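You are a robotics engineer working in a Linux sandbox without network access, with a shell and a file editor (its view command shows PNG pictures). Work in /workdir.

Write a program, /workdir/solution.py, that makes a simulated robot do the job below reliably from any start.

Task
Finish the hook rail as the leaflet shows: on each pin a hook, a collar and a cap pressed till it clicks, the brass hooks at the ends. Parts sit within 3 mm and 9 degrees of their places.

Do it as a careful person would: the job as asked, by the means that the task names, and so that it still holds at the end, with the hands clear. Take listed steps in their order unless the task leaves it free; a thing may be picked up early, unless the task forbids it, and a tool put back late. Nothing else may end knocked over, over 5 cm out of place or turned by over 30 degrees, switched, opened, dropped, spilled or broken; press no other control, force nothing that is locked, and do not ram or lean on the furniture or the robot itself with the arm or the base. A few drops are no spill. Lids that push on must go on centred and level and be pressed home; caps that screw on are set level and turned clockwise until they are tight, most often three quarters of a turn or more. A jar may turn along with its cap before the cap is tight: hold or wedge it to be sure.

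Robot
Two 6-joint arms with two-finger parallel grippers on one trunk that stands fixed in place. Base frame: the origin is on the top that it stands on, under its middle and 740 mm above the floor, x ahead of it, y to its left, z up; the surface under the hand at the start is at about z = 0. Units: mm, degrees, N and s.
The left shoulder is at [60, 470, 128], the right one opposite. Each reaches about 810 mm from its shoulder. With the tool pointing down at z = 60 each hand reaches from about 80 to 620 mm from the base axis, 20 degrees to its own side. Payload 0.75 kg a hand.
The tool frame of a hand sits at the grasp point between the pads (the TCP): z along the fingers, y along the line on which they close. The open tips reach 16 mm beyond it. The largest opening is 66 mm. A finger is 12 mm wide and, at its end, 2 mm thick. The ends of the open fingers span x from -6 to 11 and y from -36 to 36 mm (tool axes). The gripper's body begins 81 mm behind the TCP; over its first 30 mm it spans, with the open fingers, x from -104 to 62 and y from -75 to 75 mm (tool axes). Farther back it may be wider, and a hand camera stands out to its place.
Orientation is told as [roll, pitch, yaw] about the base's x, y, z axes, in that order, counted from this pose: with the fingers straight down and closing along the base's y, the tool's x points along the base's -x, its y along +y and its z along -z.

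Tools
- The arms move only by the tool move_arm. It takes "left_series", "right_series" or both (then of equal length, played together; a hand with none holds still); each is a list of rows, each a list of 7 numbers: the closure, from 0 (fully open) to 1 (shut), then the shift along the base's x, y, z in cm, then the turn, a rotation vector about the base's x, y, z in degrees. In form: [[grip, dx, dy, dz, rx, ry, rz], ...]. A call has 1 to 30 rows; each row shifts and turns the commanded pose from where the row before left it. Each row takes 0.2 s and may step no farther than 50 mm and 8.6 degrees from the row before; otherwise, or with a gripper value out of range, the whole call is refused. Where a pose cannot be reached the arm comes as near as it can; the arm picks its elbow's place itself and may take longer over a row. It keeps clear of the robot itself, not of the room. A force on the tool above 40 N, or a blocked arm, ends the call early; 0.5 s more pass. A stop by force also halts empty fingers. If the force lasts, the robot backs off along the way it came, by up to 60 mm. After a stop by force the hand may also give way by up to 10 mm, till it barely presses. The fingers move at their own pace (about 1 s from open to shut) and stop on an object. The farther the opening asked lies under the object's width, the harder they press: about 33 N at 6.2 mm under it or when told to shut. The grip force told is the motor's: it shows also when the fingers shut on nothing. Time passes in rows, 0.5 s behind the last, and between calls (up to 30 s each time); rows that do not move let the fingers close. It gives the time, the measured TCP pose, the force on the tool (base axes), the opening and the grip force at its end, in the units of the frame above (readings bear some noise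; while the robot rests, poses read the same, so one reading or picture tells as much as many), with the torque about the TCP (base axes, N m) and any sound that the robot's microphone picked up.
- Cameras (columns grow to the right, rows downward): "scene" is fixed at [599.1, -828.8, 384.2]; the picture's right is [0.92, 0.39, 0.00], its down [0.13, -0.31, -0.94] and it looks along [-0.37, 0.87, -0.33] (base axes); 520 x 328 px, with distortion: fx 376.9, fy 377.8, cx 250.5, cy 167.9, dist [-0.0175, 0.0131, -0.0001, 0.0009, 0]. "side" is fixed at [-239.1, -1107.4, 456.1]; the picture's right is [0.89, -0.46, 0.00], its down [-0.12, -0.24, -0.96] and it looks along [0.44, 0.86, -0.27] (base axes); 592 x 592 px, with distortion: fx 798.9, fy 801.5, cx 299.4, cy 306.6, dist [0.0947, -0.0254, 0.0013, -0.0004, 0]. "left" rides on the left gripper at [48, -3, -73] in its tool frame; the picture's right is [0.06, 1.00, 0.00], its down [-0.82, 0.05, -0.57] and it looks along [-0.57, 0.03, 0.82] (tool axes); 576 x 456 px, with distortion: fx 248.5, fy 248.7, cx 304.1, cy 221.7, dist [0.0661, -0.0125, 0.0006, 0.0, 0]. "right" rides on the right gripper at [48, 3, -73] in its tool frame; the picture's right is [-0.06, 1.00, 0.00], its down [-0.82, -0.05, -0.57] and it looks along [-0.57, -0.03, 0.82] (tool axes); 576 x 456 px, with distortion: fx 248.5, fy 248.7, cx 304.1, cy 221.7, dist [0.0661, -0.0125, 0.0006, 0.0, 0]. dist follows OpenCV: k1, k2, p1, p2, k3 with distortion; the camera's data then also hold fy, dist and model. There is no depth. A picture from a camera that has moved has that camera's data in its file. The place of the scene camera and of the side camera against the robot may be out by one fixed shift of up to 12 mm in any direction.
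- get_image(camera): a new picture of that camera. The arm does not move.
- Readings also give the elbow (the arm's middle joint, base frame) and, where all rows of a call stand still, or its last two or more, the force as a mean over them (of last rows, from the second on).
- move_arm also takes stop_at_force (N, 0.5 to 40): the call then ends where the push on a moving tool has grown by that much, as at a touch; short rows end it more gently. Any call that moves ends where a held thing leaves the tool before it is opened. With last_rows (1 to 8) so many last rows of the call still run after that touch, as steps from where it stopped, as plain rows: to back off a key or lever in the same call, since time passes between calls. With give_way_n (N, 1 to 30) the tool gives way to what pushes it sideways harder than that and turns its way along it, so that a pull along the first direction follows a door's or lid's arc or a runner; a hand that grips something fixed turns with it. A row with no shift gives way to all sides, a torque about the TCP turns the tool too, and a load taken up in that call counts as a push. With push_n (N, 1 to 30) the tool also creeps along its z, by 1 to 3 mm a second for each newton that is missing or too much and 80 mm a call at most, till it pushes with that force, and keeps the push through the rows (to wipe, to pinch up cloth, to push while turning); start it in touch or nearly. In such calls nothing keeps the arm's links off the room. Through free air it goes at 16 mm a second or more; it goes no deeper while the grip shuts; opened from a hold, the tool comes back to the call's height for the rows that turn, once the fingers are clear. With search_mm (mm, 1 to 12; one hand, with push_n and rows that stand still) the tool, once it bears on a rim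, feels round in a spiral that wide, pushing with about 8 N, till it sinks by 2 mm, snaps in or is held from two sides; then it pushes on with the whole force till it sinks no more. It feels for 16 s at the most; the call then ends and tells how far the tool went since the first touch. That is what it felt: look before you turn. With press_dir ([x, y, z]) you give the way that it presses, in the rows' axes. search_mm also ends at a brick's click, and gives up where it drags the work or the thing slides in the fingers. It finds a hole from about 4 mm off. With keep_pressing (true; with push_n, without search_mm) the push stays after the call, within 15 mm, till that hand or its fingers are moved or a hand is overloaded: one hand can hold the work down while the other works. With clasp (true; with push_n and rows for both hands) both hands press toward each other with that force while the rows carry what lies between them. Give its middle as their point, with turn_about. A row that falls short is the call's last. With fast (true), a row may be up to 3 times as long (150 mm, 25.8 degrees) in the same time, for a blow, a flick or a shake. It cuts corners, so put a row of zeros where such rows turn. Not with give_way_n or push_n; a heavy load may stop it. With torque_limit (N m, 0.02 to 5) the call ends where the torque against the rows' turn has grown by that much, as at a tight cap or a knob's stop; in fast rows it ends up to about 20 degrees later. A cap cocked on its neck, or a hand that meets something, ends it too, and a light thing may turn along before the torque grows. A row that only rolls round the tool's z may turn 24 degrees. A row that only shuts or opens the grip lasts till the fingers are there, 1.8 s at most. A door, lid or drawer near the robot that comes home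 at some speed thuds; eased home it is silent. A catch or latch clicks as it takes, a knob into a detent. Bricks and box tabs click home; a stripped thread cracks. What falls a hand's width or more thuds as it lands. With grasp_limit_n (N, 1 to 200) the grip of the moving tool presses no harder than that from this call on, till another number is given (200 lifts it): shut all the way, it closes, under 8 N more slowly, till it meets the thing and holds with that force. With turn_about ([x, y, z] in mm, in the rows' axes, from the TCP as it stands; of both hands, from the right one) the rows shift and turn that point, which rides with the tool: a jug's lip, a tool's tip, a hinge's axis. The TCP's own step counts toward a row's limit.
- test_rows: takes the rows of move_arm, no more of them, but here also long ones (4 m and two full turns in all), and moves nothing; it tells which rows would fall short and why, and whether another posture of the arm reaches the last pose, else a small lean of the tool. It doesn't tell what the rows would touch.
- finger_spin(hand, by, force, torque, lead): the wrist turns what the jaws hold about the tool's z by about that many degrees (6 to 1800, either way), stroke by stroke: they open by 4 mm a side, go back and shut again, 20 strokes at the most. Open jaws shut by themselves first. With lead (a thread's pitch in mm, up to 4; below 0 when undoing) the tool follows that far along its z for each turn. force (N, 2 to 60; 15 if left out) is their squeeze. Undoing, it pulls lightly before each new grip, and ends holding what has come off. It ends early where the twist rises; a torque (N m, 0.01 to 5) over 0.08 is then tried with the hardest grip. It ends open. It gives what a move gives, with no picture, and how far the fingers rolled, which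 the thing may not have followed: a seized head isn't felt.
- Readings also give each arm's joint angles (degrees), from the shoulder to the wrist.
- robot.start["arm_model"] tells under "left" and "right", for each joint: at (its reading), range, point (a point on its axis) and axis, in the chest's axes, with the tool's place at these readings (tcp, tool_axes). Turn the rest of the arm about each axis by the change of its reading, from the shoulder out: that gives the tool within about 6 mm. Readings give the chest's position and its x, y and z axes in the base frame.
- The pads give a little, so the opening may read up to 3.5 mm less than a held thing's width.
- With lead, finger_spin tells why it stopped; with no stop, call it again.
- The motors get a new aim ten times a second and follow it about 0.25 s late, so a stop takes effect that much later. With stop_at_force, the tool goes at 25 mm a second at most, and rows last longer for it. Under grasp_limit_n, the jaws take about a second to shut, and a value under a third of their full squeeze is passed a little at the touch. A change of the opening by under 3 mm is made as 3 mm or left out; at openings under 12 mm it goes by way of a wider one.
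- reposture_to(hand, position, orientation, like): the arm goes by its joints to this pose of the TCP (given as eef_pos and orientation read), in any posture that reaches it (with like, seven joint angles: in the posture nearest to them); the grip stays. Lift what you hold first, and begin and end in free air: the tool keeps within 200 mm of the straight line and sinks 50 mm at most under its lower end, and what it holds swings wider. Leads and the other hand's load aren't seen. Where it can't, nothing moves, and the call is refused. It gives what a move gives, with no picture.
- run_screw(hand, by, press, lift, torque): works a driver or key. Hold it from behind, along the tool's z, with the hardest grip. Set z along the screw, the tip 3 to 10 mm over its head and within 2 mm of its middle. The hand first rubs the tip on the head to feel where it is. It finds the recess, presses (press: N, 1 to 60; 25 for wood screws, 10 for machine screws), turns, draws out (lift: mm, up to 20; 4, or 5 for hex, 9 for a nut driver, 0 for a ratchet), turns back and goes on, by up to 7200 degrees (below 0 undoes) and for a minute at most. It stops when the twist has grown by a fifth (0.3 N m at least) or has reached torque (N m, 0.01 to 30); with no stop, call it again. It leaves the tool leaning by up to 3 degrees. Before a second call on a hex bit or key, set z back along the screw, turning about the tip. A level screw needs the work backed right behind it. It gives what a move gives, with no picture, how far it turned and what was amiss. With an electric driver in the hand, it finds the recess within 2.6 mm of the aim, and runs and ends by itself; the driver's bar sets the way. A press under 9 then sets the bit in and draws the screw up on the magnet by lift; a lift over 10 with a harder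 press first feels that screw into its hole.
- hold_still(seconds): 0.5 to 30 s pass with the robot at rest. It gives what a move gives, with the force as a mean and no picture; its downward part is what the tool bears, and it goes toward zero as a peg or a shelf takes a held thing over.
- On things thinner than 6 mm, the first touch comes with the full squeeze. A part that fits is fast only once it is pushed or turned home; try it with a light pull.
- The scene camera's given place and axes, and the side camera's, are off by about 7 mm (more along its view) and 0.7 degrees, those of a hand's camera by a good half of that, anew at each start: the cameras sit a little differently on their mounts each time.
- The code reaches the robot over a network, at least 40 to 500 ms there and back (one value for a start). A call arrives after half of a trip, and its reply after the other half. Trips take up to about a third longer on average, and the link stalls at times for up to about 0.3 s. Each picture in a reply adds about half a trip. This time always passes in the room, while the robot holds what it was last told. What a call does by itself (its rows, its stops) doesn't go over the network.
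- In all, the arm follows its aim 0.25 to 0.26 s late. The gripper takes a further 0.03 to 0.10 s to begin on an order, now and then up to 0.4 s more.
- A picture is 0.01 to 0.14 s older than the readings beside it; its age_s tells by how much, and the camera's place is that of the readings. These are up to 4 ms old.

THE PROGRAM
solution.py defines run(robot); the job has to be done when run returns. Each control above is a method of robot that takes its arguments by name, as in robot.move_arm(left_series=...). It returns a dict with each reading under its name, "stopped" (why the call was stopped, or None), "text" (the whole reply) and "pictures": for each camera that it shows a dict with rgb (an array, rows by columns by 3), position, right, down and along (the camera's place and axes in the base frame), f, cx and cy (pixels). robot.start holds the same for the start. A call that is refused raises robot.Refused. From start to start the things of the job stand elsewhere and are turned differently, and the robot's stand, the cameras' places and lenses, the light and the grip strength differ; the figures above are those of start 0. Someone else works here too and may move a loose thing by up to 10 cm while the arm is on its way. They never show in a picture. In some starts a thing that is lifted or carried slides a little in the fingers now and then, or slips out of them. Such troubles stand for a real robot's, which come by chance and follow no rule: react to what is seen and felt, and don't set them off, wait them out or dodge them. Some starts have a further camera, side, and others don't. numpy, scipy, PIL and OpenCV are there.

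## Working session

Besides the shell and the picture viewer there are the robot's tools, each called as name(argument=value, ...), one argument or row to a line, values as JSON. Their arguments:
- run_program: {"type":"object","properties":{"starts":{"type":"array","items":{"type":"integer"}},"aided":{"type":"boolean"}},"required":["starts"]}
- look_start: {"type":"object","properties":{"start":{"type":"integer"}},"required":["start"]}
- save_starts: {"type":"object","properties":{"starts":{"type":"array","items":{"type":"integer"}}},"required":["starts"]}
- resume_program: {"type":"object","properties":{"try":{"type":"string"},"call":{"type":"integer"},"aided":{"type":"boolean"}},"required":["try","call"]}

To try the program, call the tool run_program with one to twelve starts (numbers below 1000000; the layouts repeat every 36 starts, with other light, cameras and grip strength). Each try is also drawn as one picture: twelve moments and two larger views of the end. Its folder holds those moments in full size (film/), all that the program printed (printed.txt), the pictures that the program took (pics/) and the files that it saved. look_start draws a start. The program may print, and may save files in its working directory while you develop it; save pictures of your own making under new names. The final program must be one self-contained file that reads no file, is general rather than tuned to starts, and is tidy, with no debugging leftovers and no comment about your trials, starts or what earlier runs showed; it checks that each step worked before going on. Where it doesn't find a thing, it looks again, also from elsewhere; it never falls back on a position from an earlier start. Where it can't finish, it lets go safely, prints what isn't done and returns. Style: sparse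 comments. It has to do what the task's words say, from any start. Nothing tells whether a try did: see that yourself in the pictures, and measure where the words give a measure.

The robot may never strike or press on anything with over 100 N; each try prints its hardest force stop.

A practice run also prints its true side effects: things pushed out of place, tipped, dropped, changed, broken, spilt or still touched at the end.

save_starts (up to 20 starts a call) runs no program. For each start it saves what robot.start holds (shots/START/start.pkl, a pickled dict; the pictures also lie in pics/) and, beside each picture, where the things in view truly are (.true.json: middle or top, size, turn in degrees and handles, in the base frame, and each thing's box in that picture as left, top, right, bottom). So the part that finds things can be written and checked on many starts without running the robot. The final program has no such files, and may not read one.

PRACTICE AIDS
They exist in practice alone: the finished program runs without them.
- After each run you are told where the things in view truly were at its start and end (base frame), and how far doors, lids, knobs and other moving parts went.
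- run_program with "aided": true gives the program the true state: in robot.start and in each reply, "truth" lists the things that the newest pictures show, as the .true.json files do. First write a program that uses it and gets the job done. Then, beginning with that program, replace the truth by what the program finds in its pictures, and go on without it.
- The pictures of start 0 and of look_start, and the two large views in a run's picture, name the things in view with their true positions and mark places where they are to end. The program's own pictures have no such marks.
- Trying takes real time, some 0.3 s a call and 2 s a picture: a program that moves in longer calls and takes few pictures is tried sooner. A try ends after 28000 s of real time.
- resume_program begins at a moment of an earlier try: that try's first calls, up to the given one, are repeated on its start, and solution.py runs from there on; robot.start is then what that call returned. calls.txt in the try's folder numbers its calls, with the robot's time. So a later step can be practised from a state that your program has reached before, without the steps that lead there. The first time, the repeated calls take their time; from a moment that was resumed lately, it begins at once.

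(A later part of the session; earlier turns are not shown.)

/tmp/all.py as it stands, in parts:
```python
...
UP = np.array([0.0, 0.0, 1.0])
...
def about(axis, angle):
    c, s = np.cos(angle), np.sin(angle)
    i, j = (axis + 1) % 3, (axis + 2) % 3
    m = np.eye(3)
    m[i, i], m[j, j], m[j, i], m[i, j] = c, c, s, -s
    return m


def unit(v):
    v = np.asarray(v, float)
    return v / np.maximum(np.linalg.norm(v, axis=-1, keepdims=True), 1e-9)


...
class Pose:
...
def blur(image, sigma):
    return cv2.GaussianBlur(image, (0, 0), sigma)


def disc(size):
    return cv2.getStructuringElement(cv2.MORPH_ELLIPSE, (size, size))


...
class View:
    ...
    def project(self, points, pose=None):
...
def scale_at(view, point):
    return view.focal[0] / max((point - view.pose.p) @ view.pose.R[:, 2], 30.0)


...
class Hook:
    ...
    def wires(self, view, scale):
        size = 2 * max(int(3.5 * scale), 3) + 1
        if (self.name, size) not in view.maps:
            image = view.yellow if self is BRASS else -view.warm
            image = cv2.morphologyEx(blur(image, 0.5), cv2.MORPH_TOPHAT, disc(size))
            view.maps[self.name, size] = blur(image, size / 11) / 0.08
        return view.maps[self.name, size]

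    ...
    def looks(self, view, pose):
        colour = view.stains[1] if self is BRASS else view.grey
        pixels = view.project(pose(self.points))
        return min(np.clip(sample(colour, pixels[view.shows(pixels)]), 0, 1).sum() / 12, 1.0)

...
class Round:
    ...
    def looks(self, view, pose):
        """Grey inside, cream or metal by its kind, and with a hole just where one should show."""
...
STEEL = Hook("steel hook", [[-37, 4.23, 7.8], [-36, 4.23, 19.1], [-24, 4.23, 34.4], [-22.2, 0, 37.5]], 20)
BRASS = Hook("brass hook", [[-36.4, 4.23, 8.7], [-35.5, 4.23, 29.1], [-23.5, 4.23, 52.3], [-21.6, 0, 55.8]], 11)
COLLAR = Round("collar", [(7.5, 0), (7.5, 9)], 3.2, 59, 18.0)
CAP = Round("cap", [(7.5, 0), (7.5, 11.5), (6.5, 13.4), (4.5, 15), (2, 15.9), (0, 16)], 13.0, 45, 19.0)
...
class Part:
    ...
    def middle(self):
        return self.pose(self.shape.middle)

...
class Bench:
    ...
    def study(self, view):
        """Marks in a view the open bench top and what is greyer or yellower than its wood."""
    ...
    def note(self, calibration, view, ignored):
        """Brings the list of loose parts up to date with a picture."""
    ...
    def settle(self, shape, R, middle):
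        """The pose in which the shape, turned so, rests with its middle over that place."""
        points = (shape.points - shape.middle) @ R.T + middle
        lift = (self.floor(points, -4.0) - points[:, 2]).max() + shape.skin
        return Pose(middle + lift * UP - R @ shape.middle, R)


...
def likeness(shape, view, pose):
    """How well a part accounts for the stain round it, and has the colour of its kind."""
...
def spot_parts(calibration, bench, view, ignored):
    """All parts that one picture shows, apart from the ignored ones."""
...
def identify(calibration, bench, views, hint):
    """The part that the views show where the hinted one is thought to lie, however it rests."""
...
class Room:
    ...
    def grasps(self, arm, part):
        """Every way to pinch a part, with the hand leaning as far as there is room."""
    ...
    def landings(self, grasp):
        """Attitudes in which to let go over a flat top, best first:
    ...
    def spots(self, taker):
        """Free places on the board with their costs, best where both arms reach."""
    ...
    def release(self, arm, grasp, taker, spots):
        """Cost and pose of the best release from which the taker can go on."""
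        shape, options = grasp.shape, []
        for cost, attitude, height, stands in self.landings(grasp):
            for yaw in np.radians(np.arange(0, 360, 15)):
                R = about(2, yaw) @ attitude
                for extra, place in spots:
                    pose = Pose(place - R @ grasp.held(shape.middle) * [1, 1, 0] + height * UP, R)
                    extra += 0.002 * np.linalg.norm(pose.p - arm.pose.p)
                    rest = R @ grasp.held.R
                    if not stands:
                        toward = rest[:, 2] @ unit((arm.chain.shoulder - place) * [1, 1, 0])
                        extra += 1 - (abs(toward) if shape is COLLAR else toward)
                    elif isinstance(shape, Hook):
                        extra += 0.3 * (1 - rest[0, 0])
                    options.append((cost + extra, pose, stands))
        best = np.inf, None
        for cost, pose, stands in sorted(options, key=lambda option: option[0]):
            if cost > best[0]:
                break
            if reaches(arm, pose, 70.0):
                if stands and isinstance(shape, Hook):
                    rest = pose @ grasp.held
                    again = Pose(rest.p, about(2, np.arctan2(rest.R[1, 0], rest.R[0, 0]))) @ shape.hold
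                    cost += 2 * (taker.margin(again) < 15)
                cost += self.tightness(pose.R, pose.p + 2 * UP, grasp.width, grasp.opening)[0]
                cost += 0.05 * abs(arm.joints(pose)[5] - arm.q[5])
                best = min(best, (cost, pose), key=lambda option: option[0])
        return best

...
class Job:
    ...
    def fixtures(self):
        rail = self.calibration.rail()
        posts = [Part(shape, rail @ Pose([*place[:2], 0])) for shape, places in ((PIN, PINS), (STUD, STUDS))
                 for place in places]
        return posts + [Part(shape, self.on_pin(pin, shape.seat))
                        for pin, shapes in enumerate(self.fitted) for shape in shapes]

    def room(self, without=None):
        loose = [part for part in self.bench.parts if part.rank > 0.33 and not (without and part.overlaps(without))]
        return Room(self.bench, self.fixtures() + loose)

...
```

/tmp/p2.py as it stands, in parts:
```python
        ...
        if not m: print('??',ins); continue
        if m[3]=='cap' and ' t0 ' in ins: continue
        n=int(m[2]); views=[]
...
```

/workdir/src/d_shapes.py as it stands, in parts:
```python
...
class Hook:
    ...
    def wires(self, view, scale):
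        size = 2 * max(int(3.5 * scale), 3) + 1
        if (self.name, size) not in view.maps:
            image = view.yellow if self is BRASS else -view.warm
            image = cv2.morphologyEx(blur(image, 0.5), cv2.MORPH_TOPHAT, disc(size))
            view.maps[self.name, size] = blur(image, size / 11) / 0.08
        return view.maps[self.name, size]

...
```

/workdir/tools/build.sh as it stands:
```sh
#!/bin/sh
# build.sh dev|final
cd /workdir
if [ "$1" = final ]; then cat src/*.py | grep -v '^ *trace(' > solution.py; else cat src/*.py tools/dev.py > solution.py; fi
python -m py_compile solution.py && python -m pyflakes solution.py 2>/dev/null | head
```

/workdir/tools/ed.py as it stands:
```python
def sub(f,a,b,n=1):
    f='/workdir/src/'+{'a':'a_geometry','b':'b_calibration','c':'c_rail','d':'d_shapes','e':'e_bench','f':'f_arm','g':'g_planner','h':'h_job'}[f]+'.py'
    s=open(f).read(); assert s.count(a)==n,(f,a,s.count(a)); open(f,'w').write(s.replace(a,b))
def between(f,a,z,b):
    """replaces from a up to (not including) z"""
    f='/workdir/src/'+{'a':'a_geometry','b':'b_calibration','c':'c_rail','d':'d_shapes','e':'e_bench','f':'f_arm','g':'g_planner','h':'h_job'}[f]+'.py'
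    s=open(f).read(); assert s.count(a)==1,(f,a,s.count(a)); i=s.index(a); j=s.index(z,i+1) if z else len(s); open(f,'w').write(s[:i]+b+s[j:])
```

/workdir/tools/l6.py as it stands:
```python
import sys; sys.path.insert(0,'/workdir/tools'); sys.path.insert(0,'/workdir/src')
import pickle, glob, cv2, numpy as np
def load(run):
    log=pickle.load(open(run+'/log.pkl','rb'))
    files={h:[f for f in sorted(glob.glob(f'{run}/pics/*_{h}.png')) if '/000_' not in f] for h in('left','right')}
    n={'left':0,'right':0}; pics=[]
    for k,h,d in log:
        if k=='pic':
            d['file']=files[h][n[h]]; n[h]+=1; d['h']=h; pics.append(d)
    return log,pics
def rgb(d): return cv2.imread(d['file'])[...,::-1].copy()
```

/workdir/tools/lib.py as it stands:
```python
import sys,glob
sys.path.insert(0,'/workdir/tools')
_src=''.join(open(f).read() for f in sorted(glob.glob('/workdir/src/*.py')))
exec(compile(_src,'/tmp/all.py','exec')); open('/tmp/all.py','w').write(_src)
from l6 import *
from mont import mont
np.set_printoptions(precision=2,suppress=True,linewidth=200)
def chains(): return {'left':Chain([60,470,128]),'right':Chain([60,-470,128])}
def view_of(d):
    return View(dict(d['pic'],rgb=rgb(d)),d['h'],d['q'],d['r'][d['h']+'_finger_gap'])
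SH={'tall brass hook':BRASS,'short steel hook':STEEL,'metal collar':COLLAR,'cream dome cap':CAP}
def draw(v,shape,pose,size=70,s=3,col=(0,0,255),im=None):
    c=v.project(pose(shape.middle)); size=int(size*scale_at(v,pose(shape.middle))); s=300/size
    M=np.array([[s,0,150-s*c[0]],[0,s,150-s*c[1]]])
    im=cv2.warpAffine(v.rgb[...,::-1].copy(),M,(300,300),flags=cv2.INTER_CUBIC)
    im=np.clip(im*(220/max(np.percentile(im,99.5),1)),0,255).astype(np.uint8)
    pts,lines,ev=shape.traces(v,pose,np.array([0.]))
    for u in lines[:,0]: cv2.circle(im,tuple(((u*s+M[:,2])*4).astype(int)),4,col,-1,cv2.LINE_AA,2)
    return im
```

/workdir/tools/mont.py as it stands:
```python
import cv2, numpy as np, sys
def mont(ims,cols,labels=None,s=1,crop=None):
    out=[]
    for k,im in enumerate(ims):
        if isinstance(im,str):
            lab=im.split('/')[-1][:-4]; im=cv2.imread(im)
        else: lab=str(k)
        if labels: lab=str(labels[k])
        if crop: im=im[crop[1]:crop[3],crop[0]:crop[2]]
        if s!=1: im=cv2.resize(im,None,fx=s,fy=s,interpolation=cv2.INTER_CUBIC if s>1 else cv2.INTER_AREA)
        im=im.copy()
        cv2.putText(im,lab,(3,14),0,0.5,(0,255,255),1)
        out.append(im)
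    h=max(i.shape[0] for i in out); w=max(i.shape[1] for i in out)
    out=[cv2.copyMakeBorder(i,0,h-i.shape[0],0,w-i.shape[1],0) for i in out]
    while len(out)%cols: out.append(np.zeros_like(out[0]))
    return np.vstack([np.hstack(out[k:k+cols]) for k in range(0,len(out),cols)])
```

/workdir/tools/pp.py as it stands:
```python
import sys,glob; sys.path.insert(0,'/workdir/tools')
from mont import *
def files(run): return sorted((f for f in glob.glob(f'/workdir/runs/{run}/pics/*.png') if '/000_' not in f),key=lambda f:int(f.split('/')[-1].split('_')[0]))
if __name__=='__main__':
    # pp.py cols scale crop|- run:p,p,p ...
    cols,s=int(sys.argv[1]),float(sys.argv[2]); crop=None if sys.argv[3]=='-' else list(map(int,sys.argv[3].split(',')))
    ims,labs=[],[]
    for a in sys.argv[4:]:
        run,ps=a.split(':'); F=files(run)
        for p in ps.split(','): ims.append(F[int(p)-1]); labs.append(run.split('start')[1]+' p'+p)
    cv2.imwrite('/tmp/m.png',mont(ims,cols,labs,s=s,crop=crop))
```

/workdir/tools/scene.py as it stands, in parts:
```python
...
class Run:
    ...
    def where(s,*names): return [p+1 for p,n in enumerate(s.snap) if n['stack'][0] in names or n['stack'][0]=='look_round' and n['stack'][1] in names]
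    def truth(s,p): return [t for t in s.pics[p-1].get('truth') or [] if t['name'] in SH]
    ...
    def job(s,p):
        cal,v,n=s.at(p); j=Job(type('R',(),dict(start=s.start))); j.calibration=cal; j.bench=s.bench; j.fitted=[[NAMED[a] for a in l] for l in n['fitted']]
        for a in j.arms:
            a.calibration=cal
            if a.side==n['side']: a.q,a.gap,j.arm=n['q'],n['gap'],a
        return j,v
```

View /tmp/m.png

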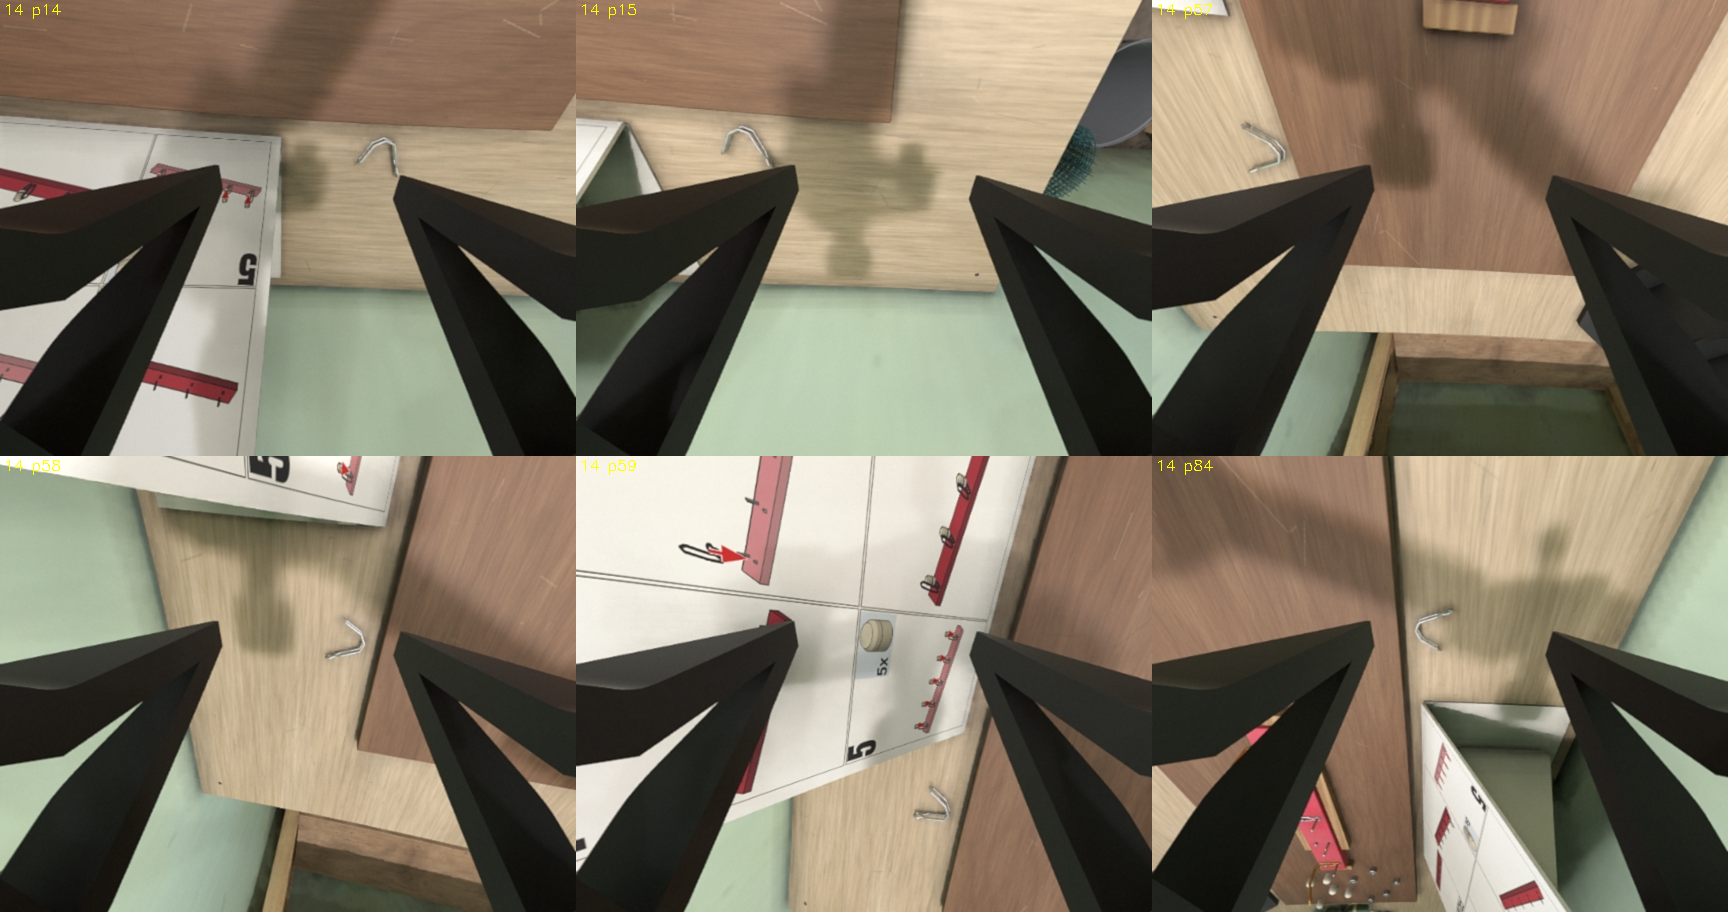

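```bash
cd /workdir; cat > /tmp/q.py <<'EOF'
import sys; sys.path.insert(0,'/workdir/tools')
from scene import *
R=Run('013_start6'); j,v=R.job(60); j.bench.parts=[]
arm=j.arms[int(sys.argv[1])]; room=j.room(); spots=room.spots(arm)
for sh,rolls in ((STEEL,(1,-1)),(BRASS,(1,)),(CAP,(1,))):
  for roll in rolls:
    out=[]
    for off in (-60,-40,-25,-12,0,12,25,40,60,180):
        c=np.array([259,7,0.]); t=unit((arm.chain.shoulder-c)*[1,1,0]); R0=about(0,roll*np.pi/2); a=np.arctan2(t[1],t[0])-np.arctan2(R0[1,2],R0[0,2])+np.radians(off)
        part=Part(sh,j.bench.settle(sh,about(2,a)@R0,c+25*UP)); best=np.inf
        for g in room.grasps(arm,part):
            L=room.landings(g)
            if L and L[0][3]: best=min(best,g.cost+L[0][0])
        out.append('%5.1f'%best)
    print(arm.side,sh.name,roll,' '.join(out),flush=True)
EOF
export OMP_NUM_THREADS=1; python /tmp/q.py 0 > /tmp/a.txt & python /tmp/q.py 1; wait; cat /tmp/a.txt
cat > /tmp/q2.py <<'EOF'
import sys; sys.path.insert(0,'/workdir/tools')
from scene import *
R=Run('013_start14'); tiles=[]
for p in (12,14,15,57,58,59,83,84,85):
    j,v=R.job(p); j.bench.study(v); c=np.array([547,265,5.]); px=v.project(c).astype(int)
    F=[f for f in spot_parts(j.calibration,j.bench,v,j.fixtures()) if np.linalg.norm(f.middle-c)<50]
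    I=identify(j.calibration,j.bench,[v],Part(STEEL,Pose(c-STEEL.middle)))
    print(p,[(f.shape.name[:3],round(f.rank,2),f.middle.round()) for f in F],'ident',I.shape.name[:3],round(I.rank,2),I.shares.round(2),round(likeness(I.shape,v,I.pose),2),round(I.shape.looks(v,I.pose),2))
    b=np.s_[px[1]-45:px[1]+45,px[0]-45:px[0]+45]; g=lambda m:np.dstack([np.clip(m[b],0,2)*127]*3)
    tiles.append(np.vstack([v.rgb[b],g(v.stains[0]),g(2*v.grey),g(STEEL.wires(v,scale_at(v,c))),g(v.free*2.)]))
cv2.imwrite('/tmp/m.png',cv2.resize(np.hstack(tiles).astype(np.uint8)[...,::-1],None,fx=2,fy=2))
EOF
python /tmp/q2.py
```

```text
right steel hook 1   3.4   3.4   3.4   3.4   3.4   3.4   3.4   3.5   4.0   inf
right steel hook -1   3.4   3.4   3.4   3.4   4.0   3.4   3.4   3.4   4.0   inf
right brass hook 1   4.6   4.6   4.8   5.0   5.0   4.8   5.0   4.9   5.2   inf
right cap 1   0.8   0.8   0.8   1.2   1.5   1.2   1.2   1.2   1.4   1.4
left steel hook 1   3.7   3.4   3.4   3.5   inf   3.4   3.4   3.4   3.4  11.0
left steel hook -1   3.7   3.7   3.4   3.4   inf   3.5   3.4   3.4   3.4   3.7
left brass hook 1   4.9   4.8   4.8   5.0   inf   4.8   4.6   4.6   4.4   inf
left cap 1   1.3   1.0   1.0   1.2   1.5   1.2   0.8   0.8   0.8   1.3
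12 [('col', np.float64(0.33), array([529., 263.,   4.]))] ident cap 0.22 [0.4] 0.71 0.91
14 [('ste', np.float64(0.22), array([553., 264.,   5.]))] ident ste 0.23 [0.24] 0.99 1.0
15 [] ident col 0.17 [0.42] 0.55 0.8
57 [('ste', np.float64(0.33), array([551., 263.,   5.]))] ident ste 0.33 [0.33] 0.99 1.0
58 [('ste', np.float64(0.28), array([550., 263.,   5.]))] ident ste 0.28 [0.29] 0.99 1.0
59 [('col', np.float64(0.22), array([537., 250.,   4.]))] ident col 0.26 [0.43] 0.62 0.77
83 [('col', np.float64(0.31), array([538., 277.,   4.]))] ident col 0.31 [0.57] 0.56 0.8
84 [] ident ste 0.18 [0.16] 0.93 1.0
85 [('col', np.float64(0.22), array([530., 271.,   4.]))] ident col 0.19 [0.36] 0.54 0.71
```

View /tmp/m.png

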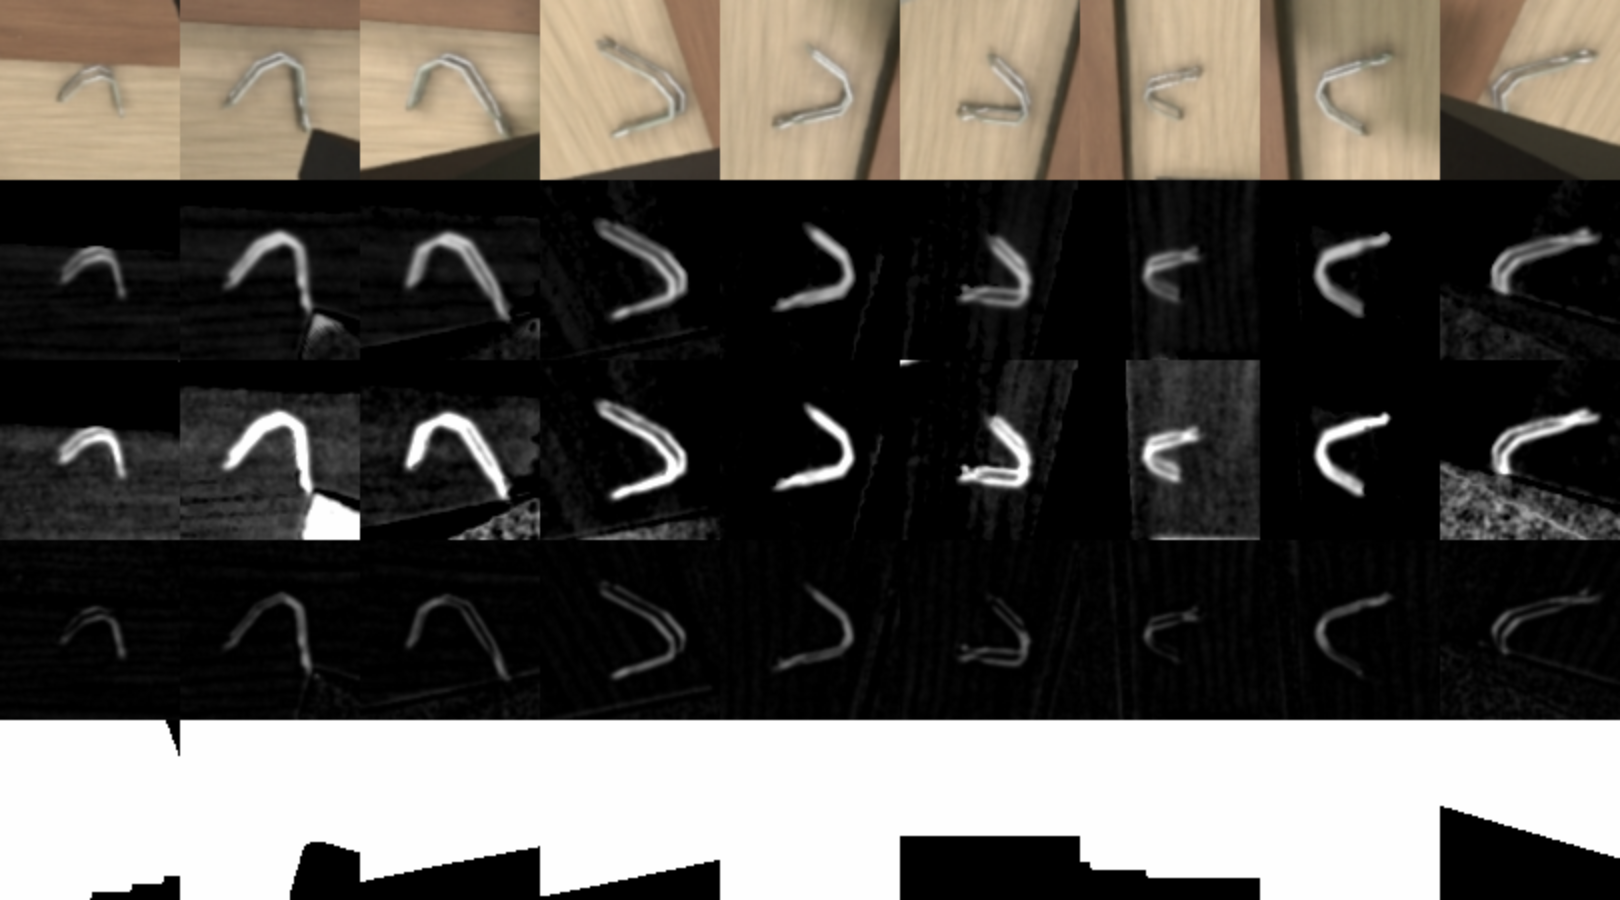

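```bash
cd /workdir; cat /tmp/s1.py; echo ------; cat /tmp/s4.py; cat tools/lib.py | head -30
```

```text
import sys; sys.path.insert(0,'/workdir/tools')
from lib import *
import time
CAL=pickle.load(open('/tmp/cal.pkl','rb')); rows=[]; ims=[]
def pins(cal):
    class Pin(Round):
        pass
    sh=Round('pin',[(2.5,0),(2.5,21)],0,0); st=Round('stud',[(2.5,0),(2.5,6)],0,0)
    return [Part(s,cal.rail()@Pose([*p[:2],0])) for s,L in((sh,PINS),(st,STUDS)) for p in L]
for s in sys.argv[1:]:
    run=f'runs/006_start{s}'
    log,pics=load('/workdir/'+run); cal=Calibration(chains()); cal.x,cal.P=CAL[run]
    bench=Bench(cal.rail(),[c.shoulder for c in cal.chains.values()])
    rt=np.array([t for d in pics for t in d['truth'] if 'rail' in t['name']][0]['centre']); rt[2]=RAIL_TOP
    t0=time.time(); allT={}; hit={}; fps=[]
    for i,d in enumerate(pics):
        if d['tag']!='survey': continue
        v=view_of(d); cal.place(v); bench.study(v)
        T=[t for t in d['truth'] if t['name'] in SH]
        for t in T: allT[tuple(t['centre'])]=t
        for part in spot_parts(cal,bench,v,pins(cal)):
            m=cal.rail().inv()(part.middle)+rt
            t=min(T,key=lambda t:np.linalg.norm(t['centre']-m)) if T else None; e=np.linalg.norm((t['centre']-m)[:2]) if t else 99
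            tilt=np.degrees(np.arccos(np.clip(part.pose.R[2,2],-1,1)))
            ok=e<15 and SH[t['name']] is part.shape
            dt=min(abs(tilt-t['tilt']),abs(180-tilt-t['tilt']) if part.shape is COLLAR else 999) if ok else 0
            if ok: hit.setdefault(tuple(t['centre']),[]).append(f'{part.score:.2f}'+('t' if dt>20 else '')+('e' if e>6 else ''))
            else: fps.append(f"{i}:{part.shape.name[:3]}{part.score:.2f}"+('@'+t['name'].split()[1][:3] if e<25 else ''))
            if not ok or dt>20: ims.append((draw(v,part.shape,part.pose)[::2,::2],f'{s}/{i} {part.shape.name[:5]} {part.score:.2f}'))
    print(s,round(time.time()-t0),'s',' | '.join(f"{t['name'].split()[1][:3]}{'*' if t['tilt'] not in(0,180) or c[2]<21 else ''} {' '.join(hit.get(c,['MISS',str(c)]))}" for c,t in allT.items()))
    print('   FP',*fps)
if ims: cv2.imwrite('/tmp/m%s.png'%sys.argv[1],mont([a for a,b in ims[:60]],10,[b for a,b in ims]))
------
import sys; sys.path.insert(0,'/workdir/tools')
from lib import *
import time
CAL=pickle.load(open('/tmp/cal.pkl','rb')); ims=[]
def edges(v,bench,im,M):
    pass
for s in sys.argv[1:]:
    run=f'runs/006_start{s}'
    log,pics=load('/workdir/'+run); cal=Calibration(chains()); cal.x,cal.P=CAL[run]
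    bench=Bench(cal.rail(),[c.shoulder for c in cal.chains.values()])
    rt=np.array([t for d in pics for t in d['truth'] if 'rail' in t['name']][0]['centre']); rt[2]=RAIL_TOP
    groups={}
    for i,d in enumerate(pics):
        v=view_of(d); cal.place(v)
        if d['tag']=='survey' and d['h'] not in bench.tint: bench.study(v)
        if d['tag'] in('rail','survey'): continue
        T=[t for t in d['truth'] if t['name']==d['tag']]
        if not T: continue
        tp=cal.tool(d['h'],d['q']).p
        t=min(T,key=lambda t:np.linalg.norm((t['centre']-tp)[:2]))
        if t['tilt']==0 and t['foot_top_z'][0]>10: continue
        if t['tilt']==180 and t['foot_top_z'][0]>10 and 'collar' in t['name']: continue
        bench.study(v); groups.setdefault(tuple(t['centre']),(t,[]))[1].append(v)
    for c,(t,vs) in groups.items():
        t0=time.time(); m=cal.rail()(np.array(c)-rt)+[4,-3,0]
        b=identify(cal,bench,vs,Part(COLLAR,Pose(m-COLLAR.middle)))
        tilt=np.degrees(np.arccos(np.clip(b.pose.R[2,2],-1,1)))
        P=b.points; mid=cal.rail().inv()((P.min(0)+P.max(0))/2)+rt
        print(s,t['name'].split()[1],t['tilt'],t['yaw'],c,'->',b.shape.name,'%.2f'%b.score,int(tilt),(mid-c).round(),len(vs),round(time.time()-t0))
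        for v in vs[-2:]:
            p=rate(cal,b.shape,[v],b.pose,True).pose if v is not vs[-1] else b.pose
            im=draw(v,b.shape,p,size=80)
            cc=v.project(p(b.shape.middle)); sc=300/int(80*scale_at(v,p(b.shape.middle)))
            E=np.r_[[[150,y,18] for y in np.arange(-440,440,4.)],[[x,y,18] for x in np.arange(-170,150,4.) for y in(-440,440)]]
            for u in (v.project(bench.frame(E))-cc)*sc+150:
                if np.abs(u).max()<400: cv2.circle(im,tuple(u.astype(int)),1,(255,0,0),-1)
            ims.append((im,f'{s} {b.shape.name[:5]} {b.score:.2f}'))
cv2.imwrite('/tmp/m%s.png'%sys.argv[1],mont([a for a,b in ims],8,[b for a,b in ims],s=0.62))
import sys,glob
sys.path.insert(0,'/workdir/tools')
_src=''.join(open(f).read() for f in sorted(glob.glob('/workdir/src/*.py')))
exec(compile(_src,'/tmp/all.py','exec')); open('/tmp/all.py','w').write(_src)
from l6 import *
from mont import mont
np.set_printoptions(precision=2,suppress=True,linewidth=200)
def chains(): return {'left':Chain([60,470,128]),'right':Chain([60,-470,128])}
def view_of(d):
    return View(dict(d['pic'],rgb=rgb(d)),d['h'],d['q'],d['r'][d['h']+'_finger_gap'])
SH={'tall brass hook':BRASS,'short steel hook':STEEL,'metal collar':COLLAR,'cream dome cap':CAP}
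def draw(v,shape,pose,size=70,s=3,col=(0,0,255),im=None):
    c=v.project(pose(shape.middle)); size=int(size*scale_at(v,pose(shape.middle))); s=300/size
    M=np.array([[s,0,150-s*c[0]],[0,s,150-s*c[1]]])
    im=cv2.warpAffine(v.rgb[...,::-1].copy(),M,(300,300),flags=cv2.INTER_CUBIC)
    im=np.clip(im*(220/max(np.percentile(im,99.5),1)),0,255).astype(np.uint8)
    pts,lines,ev=shape.traces(v,pose,np.array([0.]))
    for u in lines[:,0]: cv2.circle(im,tuple(((u*s+M[:,2])*4).astype(int)),4,col,-1,cv2.LINE_AA,2)
    return im
```

```bash
cd /workdir; cat > tools/surv.py <<'EOF'
"""first survey of logged runs: rank at which each true part is hinted"""
import sys; sys.path.insert(0,'/workdir/tools')
from scene import *
for name in sys.argv[1:]:
    R=Run(name); ps=[p for p in R.where('survey') if p<=23]; parts=[]; T={}
    for p in ps:
        j,v=R.job(p); b=j.bench; b.parts=parts; b.note(j.calibration,v,j.fixtures()); parts=b.parts
        for t in R.truth(p): T[tuple(t['centre'])]=t
    rail=[t for r in R.pics for t in r.get('truth') or [] if 'rail' in t['name']][0]['centre']; off=(b.frame.p-rail)*[1,1,0]
    out=[]; used=set()
    for c,t in T.items():
        near=[a for a in parts if np.linalg.norm((a.middle-off-c)[:2])<(30 if 'hook' in t['name'] else 14)]; used|=set(near)
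        a=max(near,key=lambda a:a.rank,default=None)
        if 'steel' in t['name'] or not a or a.rank<0.55 or a.shape is not SH[t['name']]:
            out.append(t['name'].split()[1][:3]+('*' if t['tilt'] not in(0,180) or c[2]<21 else '')+(' MISS' if not a else ' %.2f'%a.rank+('' if a.shape is SH[t['name']] else '='+a.shape.name[:3])))
    print(name[4:],' | '.join(out),'  FP',[a.shape.name[:3]+'%.2f'%a.rank for a in parts if a not in used and a.rank>0.3],flush=True)
EOF
export OMP_NUM_THREADS=1; A="012_start1 012_start2 012_start3 012_start5 012_start8 012_start9 012_start12 012_start18"; B="012_start22 012_start30 013_start6 013_start14 013_start17 013_start19 013_start20 013_start22"
python tools/surv.py $A > /tmp/a.txt & python tools/surv.py $B > /tmp/b.txt; wait; cat /tmp/a.txt /tmp/b.txt
cat > /tmp/e.py <<'EOF'
import sys; sys.path.insert(0,'/workdir/tools')
from ed import *
sub('d','''            image = cv2.morphologyEx(blur(image, 0.5), cv2.MORPH_TOPHAT, disc(size))
            view.maps[self.name, size] = blur(image, size / 11) / 0.08
''','''            image = blur(cv2.morphologyEx(blur(image, 0.5), cv2.MORPH_TOPHAT, disc(size)), size / 11)
            strongest = cv2.dilate(image * (view.hidden == 0), np.ones((3 * size, 3 * size)))
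            view.maps[self.name, size] = image / np.clip(0.7 * strongest, 0.04, 0.08)
''')
EOF
python /tmp/e.py; echo; python tools/surv.py $A > /tmp/a.txt & python tools/surv.py $B > /tmp/b.txt; wait; cat /tmp/a.txt /tmp/b.txt
```

```text
start1 ste 0.86 | ste 1.23 | ste 0.91   FP ['col0.32']
start2 ste* 0.38 | ste 1.03 | ste 1.11   FP ['cap0.34', 'col0.41']
start3 ste 0.99 | ste* 0.42 | col* 0.54 | ste 0.83   FP []
start5 ste 0.73 | ste 0.89 | ste* 0.43   FP ['ste0.31', 'col0.49']
start8 ste 0.72 | ste 0.99 | ste 0.74   FP []
start9 ste 0.85 | ste 1.00 | ste 0.96   FP ['col0.44', 'bra0.33', 'col0.43']
start12 ste 0.83 | ste 1.18 | ste* 0.31   FP ['cap0.32', 'cap0.30', 'col0.38']
start18 ste* 0.87 | ste 1.03 | col* 0.55 | ste* 0.52   FP ['col0.33', 'bra0.64']
start22 ste 0.92 | ste 0.87 | ste 1.00   FP ['col0.41']
start30 ste* 0.63 | ste 0.97 | ste* 0.38   FP ['bra0.31']
start6 ste 0.80 | ste 1.11 | ste* 0.40   FP ['bra0.61']
start14 ste 0.94 | ste* 0.33=col | ste 0.94   FP ['cap0.36']
start17 col* 0.50 | ste 0.91 | ste 1.22 | ste 1.18   FP ['col0.36']
start19 col* 0.54 | ste 0.82 | ste 0.69 | col* 0.46 | ste 0.74   FP ['cap0.42']
start20 ste 1.03 | ste* MISS | ste 0.79   FP ['col0.45']
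start22 ste 0.94 | col 0.64=cap | ste 0.94 | ste 1.03   FP ['col0.38']

start1 ste 0.86 | ste 1.23 | ste 0.91   FP ['col0.32']
start2 ste* 0.75 | ste 1.03 | ste 1.11   FP ['cap0.34', 'col0.41']
start3 ste 0.99 | ste* 0.72 | col* 0.54 | ste 0.83   FP []
start5 ste 0.77 | ste 0.89 | ste* 0.45   FP ['ste0.44', 'col0.49']
start8 ste 0.90 | ste 1.01 | ste 0.75   FP []
start9 ste 0.85 | ste 1.00 | ste 0.96   FP ['col0.44', 'bra0.32', 'col0.43']
start12 ste 0.90 | ste 1.20 | ste* 0.52   FP ['cap0.32', 'cap0.30', 'col0.38', 'bra0.62', 'bra0.44']
start18 ste* 0.89 | ste 1.03 | col* 0.55 | ste* 0.87   FP ['col0.33', 'bra0.64']
start22 ste 0.96 | ste 0.89 | ste 1.00   FP ['col0.41']
start30 ste* 0.89 | ste 0.97 | ste* 0.57   FP ['bra0.32', 'bra0.38']
start6 ste 0.89 | ste 1.11 | ste* 0.70   FP ['bra0.61', 'bra0.60']
start14 ste 0.94 | ste* 0.49 | ste 0.94   FP ['cap0.36']
start17 col* 0.50 | ste 0.91 | ste 1.22 | ste 1.18   FP ['col0.36']
start19 col* 0.54 | ste 0.91 | ste 0.73 | col* 0.46 | ste 0.75   FP ['cap0.42', 'bra0.38']
start20 ste 1.03 | ste* 0.43 | ste 0.78   FP ['col0.45', 'bra0.40']
start22 ste 0.99 | col 0.64=cap | ste 0.95 | ste 1.03   FP ['col0.38']
```

```bash
cd /workdir; cat > /tmp/e.py <<'EOF'
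import sys; sys.path.insert(0,'/workdir/tools')
from ed import *
sub('d','image / np.clip(0.7 * strongest, 0.04, 0.08)','image / np.clip(0.7 * strongest, 0.08 if self is BRASS else 0.04, 0.08)')
sub('g','extra += 1 - (abs(toward) if shape is COLLAR else toward)','extra += abs(np.arccos(abs(toward) if shape is COLLAR else toward) - 0.55)')
EOF
python /tmp/e.py; cat > /tmp/q.py <<'EOF'
import sys; sys.path.insert(0,'/workdir/tools')
from scene import *
ims=[]
for name in sys.argv[1:]:
    R=Run(name)
    for p in [p for p in R.where('survey') if p<=23]:
        j,v=R.job(p); b=j.bench; b.study(v)
        rail=[t for r in R.pics for t in r.get('truth') or [] if 'rail' in t['name']][0]['centre']; off=(b.frame.p-rail)*[1,1,0]
        for a in spot_parts(j.calibration,b,v,j.fixtures()):
            if a.rank>0.38 and all(np.linalg.norm((a.middle-off-t['centre'])[:2])>20 for t in R.truth(p)):
                ims.append((draw(v,a.shape,a.pose,size=120),f'{name[9:]}/{p} {a.shape.name[:3]} {a.rank:.2f} {a.middle[0]:.0f},{a.middle[1]:.0f}'))
pickle.dump(ims,open('/tmp/ims%s.pkl'%sys.argv[1],'wb'))
EOF
export OMP_NUM_THREADS=1; python /tmp/q.py 012_start5 012_start9 012_start18 012_start2 & python /tmp/q.py 013_start6 013_start20 013_start19 012_start22; wait
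python - <<'EOF'
import sys; sys.path.insert(0,'/workdir/tools')
from lib import *
ims=pickle.load(open('/tmp/ims012_start5.pkl','rb'))+pickle.load(open('/tmp/ims013_start6.pkl','rb'))
cv2.imwrite('/tmp/m.png',mont([a for a,b in ims],6,[b for a,b in ims])); print(len(ims))
EOF
```

```text
11
```

View /tmp/m.png

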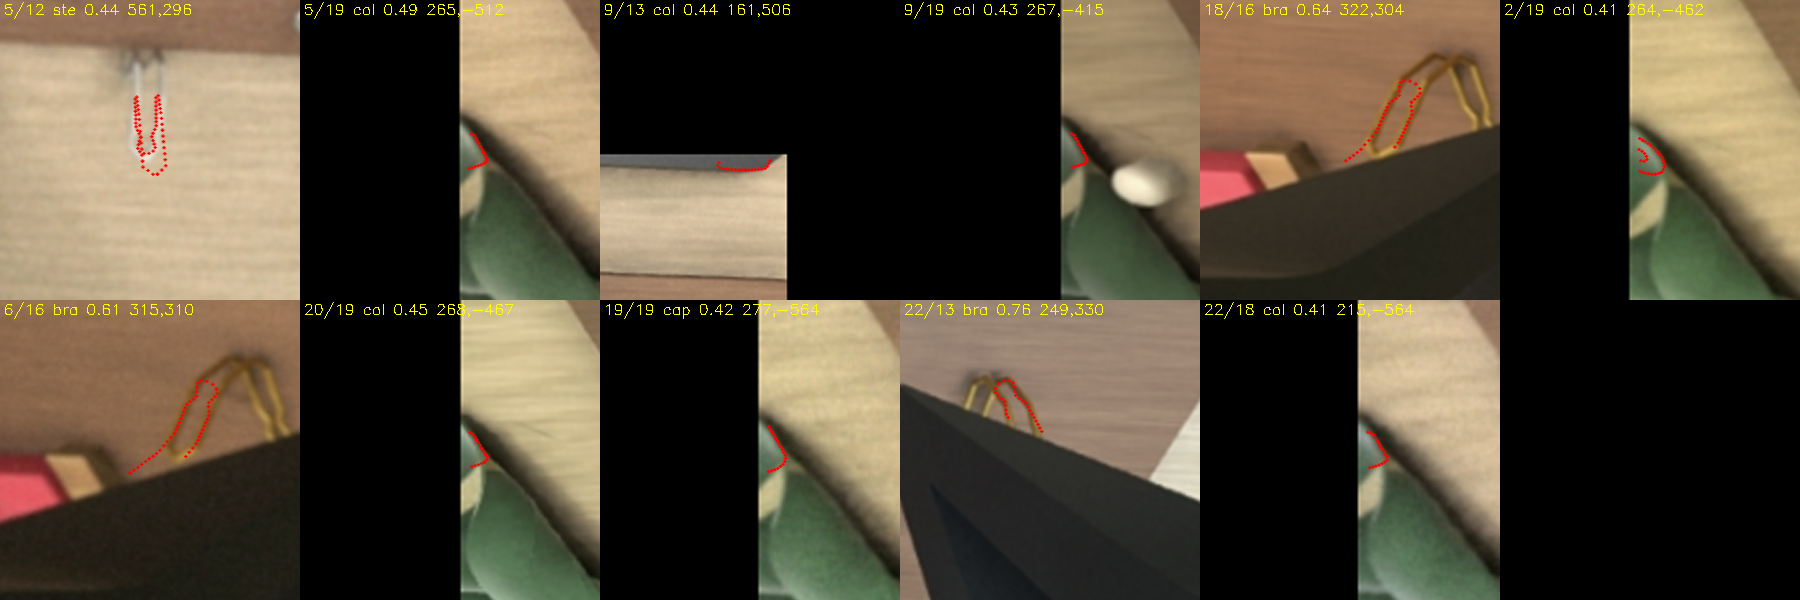

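```bash
cd /workdir; export OMP_NUM_THREADS=1; sed -i "s/if m\[3\]=='cap' and ' t0 ' in ins: continue/if m[3]!='steel': continue/" /tmp/p2.py; python /tmp/p2.py 012_start5 012_start3 012_start2 012_start12 013_start14 013_start20 > /tmp/a.txt 2>&1 & python /tmp/p2.py 012_start30 012_start18 013_start6 > /tmp/b.txt 2>&1; wait; cat /tmp/a.txt /tmp/b.txt | cut -c1-190; tools/build.sh dev
```

```text
start5 35 left 1 <steel 0.67 477,349,37 t0 |-5,3,-1 t0> | old  <w11 o27 pt[3.2 0.0 12.0] lean0 c0.0> | new ste 0.68 t0  w11 o27 pt[ 3.25 12.  ] lean0 c0.0
start5 43 left 2 <steel 0.46 521,286,24 t34 |-14,2,-3 t35> | old  <w11 o27 pt[3.2 0.0 7.0] lean15 c0.1> | new ste 0.41 t35  w11 o27 pt[3.25 7.  ] lean15 c0.1
start3 44 left 2 <steel 0.58 534,444,13 t107 |3,-6,2 t107> | old  <w43 o59 pt[3.2 0.0 12.0] lean21 c1.2> | new ste 0.62 t107  w43 o59 pt[ 3.25 13.5 ] lean21 c2.7
start3 48 right 2 <steel 0.74 265,7,23 t89 |12,-2,-1 t90> | old  <w43 o59 pt[0.50 0.0 13.5] lean30 c1.7> | new ste 0.74 t90  w43 o59 pt[ 3.25 13.5 ] lean30 c2.2
start2 44 left 2 <steel 0.57 401,531,6 t90 |-1,-9,0 t90> | old  <w43 o59 pt[3.2 0.0 13.5] lean35 c2.0> | new ste 0.62 t91  w43 o59 pt[ 3.25 13.5 ] lean35 c2.0
start12 39 left 1 <steel 0.73 498,430,36 t0 |0,-4,-1 t0> | old  <w11 o27 pt[0.50 0.0 12.0] lean5 c0.7> | new ste 0.73 t0  w11 o27 pt[6. 7.] lean0 c1.0
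start12 47 left 2 <steel 0.55 540,306,5 t90 |-3,-1,0 t90> | old  <w2 o18 pt[0.50 0.0 13.5] lean10 c0.9> | new ste 0.59 t91  w2 o18 pt[ 0.5 13.5] lean10 c0.9
start12 51 right 2 <steel 0.61 257,3,23 t89 |2,-4,-1 t90> | old  <w43 o59 pt[3.2 0.0 13.5] lean25 c2.0> | new ste 0.62 t89  w43 o59 pt[ 3.25 13.5 ] lean25 c1.9
start14 35 left 1 <steel 0.89 386,180,37 t0 |-1,-1,-1 t0> | old  <w11 o20 pt[0.50 0.0 10.0] lean5 c0.8> | new ste 0.89 t1  w11 o27 pt[ 0.5 10. ] lean0 c0.9
start14 90 left 2 <steel 0.54 547,265,6 t92 |-7,3,0 t90> | old  <w2 o18 pt[3.2 0.0 13.5] lean2 c0.7> | new ste 0.55 t92  w2 o18 pt[ 0.5 12. ] lean2 c0.7
start14 94 right 2 <steel 0.62 260,5,23 t89 |2,-4,0 t90> | old  <w43 o59 pt[3.2 0.0 13.5] lean25 c2.0> | new ste 0.64 t89  w43 o59 pt[ 3.25 13.5 ] lean25 c2.0
start20 44 left 2 <steel 0.56 548,395,5 t89 |1,-7,0 t90> | old  <w43 o59 pt[0.50 0.0 13.5] lean30 c2.6> | new ste 0.68 t89  w43 o59 pt[ 3.25 13.5 ] lean25 c2.3
start30 40 left 2 <steel 0.49 373,534,5 t90 |12,-11,0 t90> | old  <w43 o59 pt[6.0 0.0 12.0] lean50 c2.0> | new ste 0.59 t91  w43 o59 pt[ 6. 12.] lean50 c2.0
start30 47 left 1 <steel 0.61 534,286,19 t0 |0,-5,-1 t0> | old  <w2 o18 pt[6.0 0.0 10.0] lean53 c2.4> | new ste 0.61 t1  w2 o18 pt[ 6. 10.] lean53 c2.4
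start30 50 left 2 <steel 0.46 534,286,19 t0 |1,-3,0 t0> | old  <w2 o18 pt[6.0 0.0 10.0] lean53 c2.5> | new ste 0.49 t0  w2 o18 pt[ 3.25 12.  ] lean53 c2.4
start30 53 left 2 <steel 0.51 535,286,19 t0 |0,-3,0 t0> | old  <w2 o18 pt[6.0 0.0 10.0] lean53 c2.2> | new ste 0.55 t0  w2 o18 pt[ 3.25 12.  ] lean53 c2.4
start30 56 left 2 <steel 0.44 537,285,19 t0 |1,-4,0 t0> | old  <w2 o18 pt[3.2 0.0 13.5] lean53 c3.1> | new ste 0.47 t1  w2 o18 pt[ 3.25 13.5 ] lean53 c2.2
start30 60 right 2 <steel 0.70 258,3,22 t89 |3,-5,-1 t90> | old  <w43 o59 pt[0.50 0.0 13.5] lean25 c1.8> | new ste 0.70 t90  w43 o59 pt[ 3.25 13.5 ] lean25 c1.9
start18 45 left 1 <steel 0.57 542,314,18 t1 |1,-1,-1 t0> | old  <w11 o27 pt[6.0 0.0 7.0] lean1 c1.0> | new ste 0.78 t1  w11 o27 pt[ 0.5 12. ] lean15 c0.7
start18 57 left 2 <steel 0.46 439,533,6 t90 |2,-3,1 t90> | old  <w43 o59 pt[3.2 0.0 13.5] lean35 c1.9> | new ste 0.58 t90  w43 o59 pt[ 3.25 13.5 ] lean35 c1.9
start6 42 left 1 <steel 0.70 443,368,37 t0 |-7,3,-1 t0> | old  <w11 o27 pt[3.2 0.0 12.0] lean1 c0.0> | new ste 0.71 t1  w11 o27 pt[ 3.25 12.  ] lean1 c0.0
start6 56 left 2 <steel 0.52 555,302,5 t92 |-13,8,0 t90> | old  <w43 o52 pt[3.2 0.0 12.0] lean15 c1.9> | new ste 0.60 t92  w43 o52 pt[ 3.25 13.5 ] lean20 c2.3
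start6 60 left 2 <steel 0.63 260,7,24 t91 |4,-1,1 t90> | old  <w43 o59 pt[3.2 0.0 12.0] lean1 c0.2> | new ste 0.66 t91  w43 o59 pt[ 3.25 12.  ] lean1 c0.2
start6 64 left 2 <steel 0.64 258,8,23 t90 |4,-2,0 t90> | old  <w43 o59 pt[3.2 0.0 12.0] lean1 c0.6> | new ste 0.64 t91  w43 o59 pt[ 3.25 12.  ] lean1 c0.6
start6 68 left 2 <steel 0.60 258,7,24 t89 |3,-2,0 t90> | old  <w2 o18 pt[3.2 0.0 12.0] lean0 c0.7> | new ste 0.61 t90  w43 o59 pt[ 3.25 13.5 ] lean30 c1.9
start6 72 left 2 <steel 0.77 259,8,24 t89 |5,-2,0 t90> | old  <w43 o59 pt[3.2 0.0 13.5] lean35 c1.9> | new ste 0.79 t90  w43 o59 pt[ 3.25 13.5 ] lean35 c1.9
```

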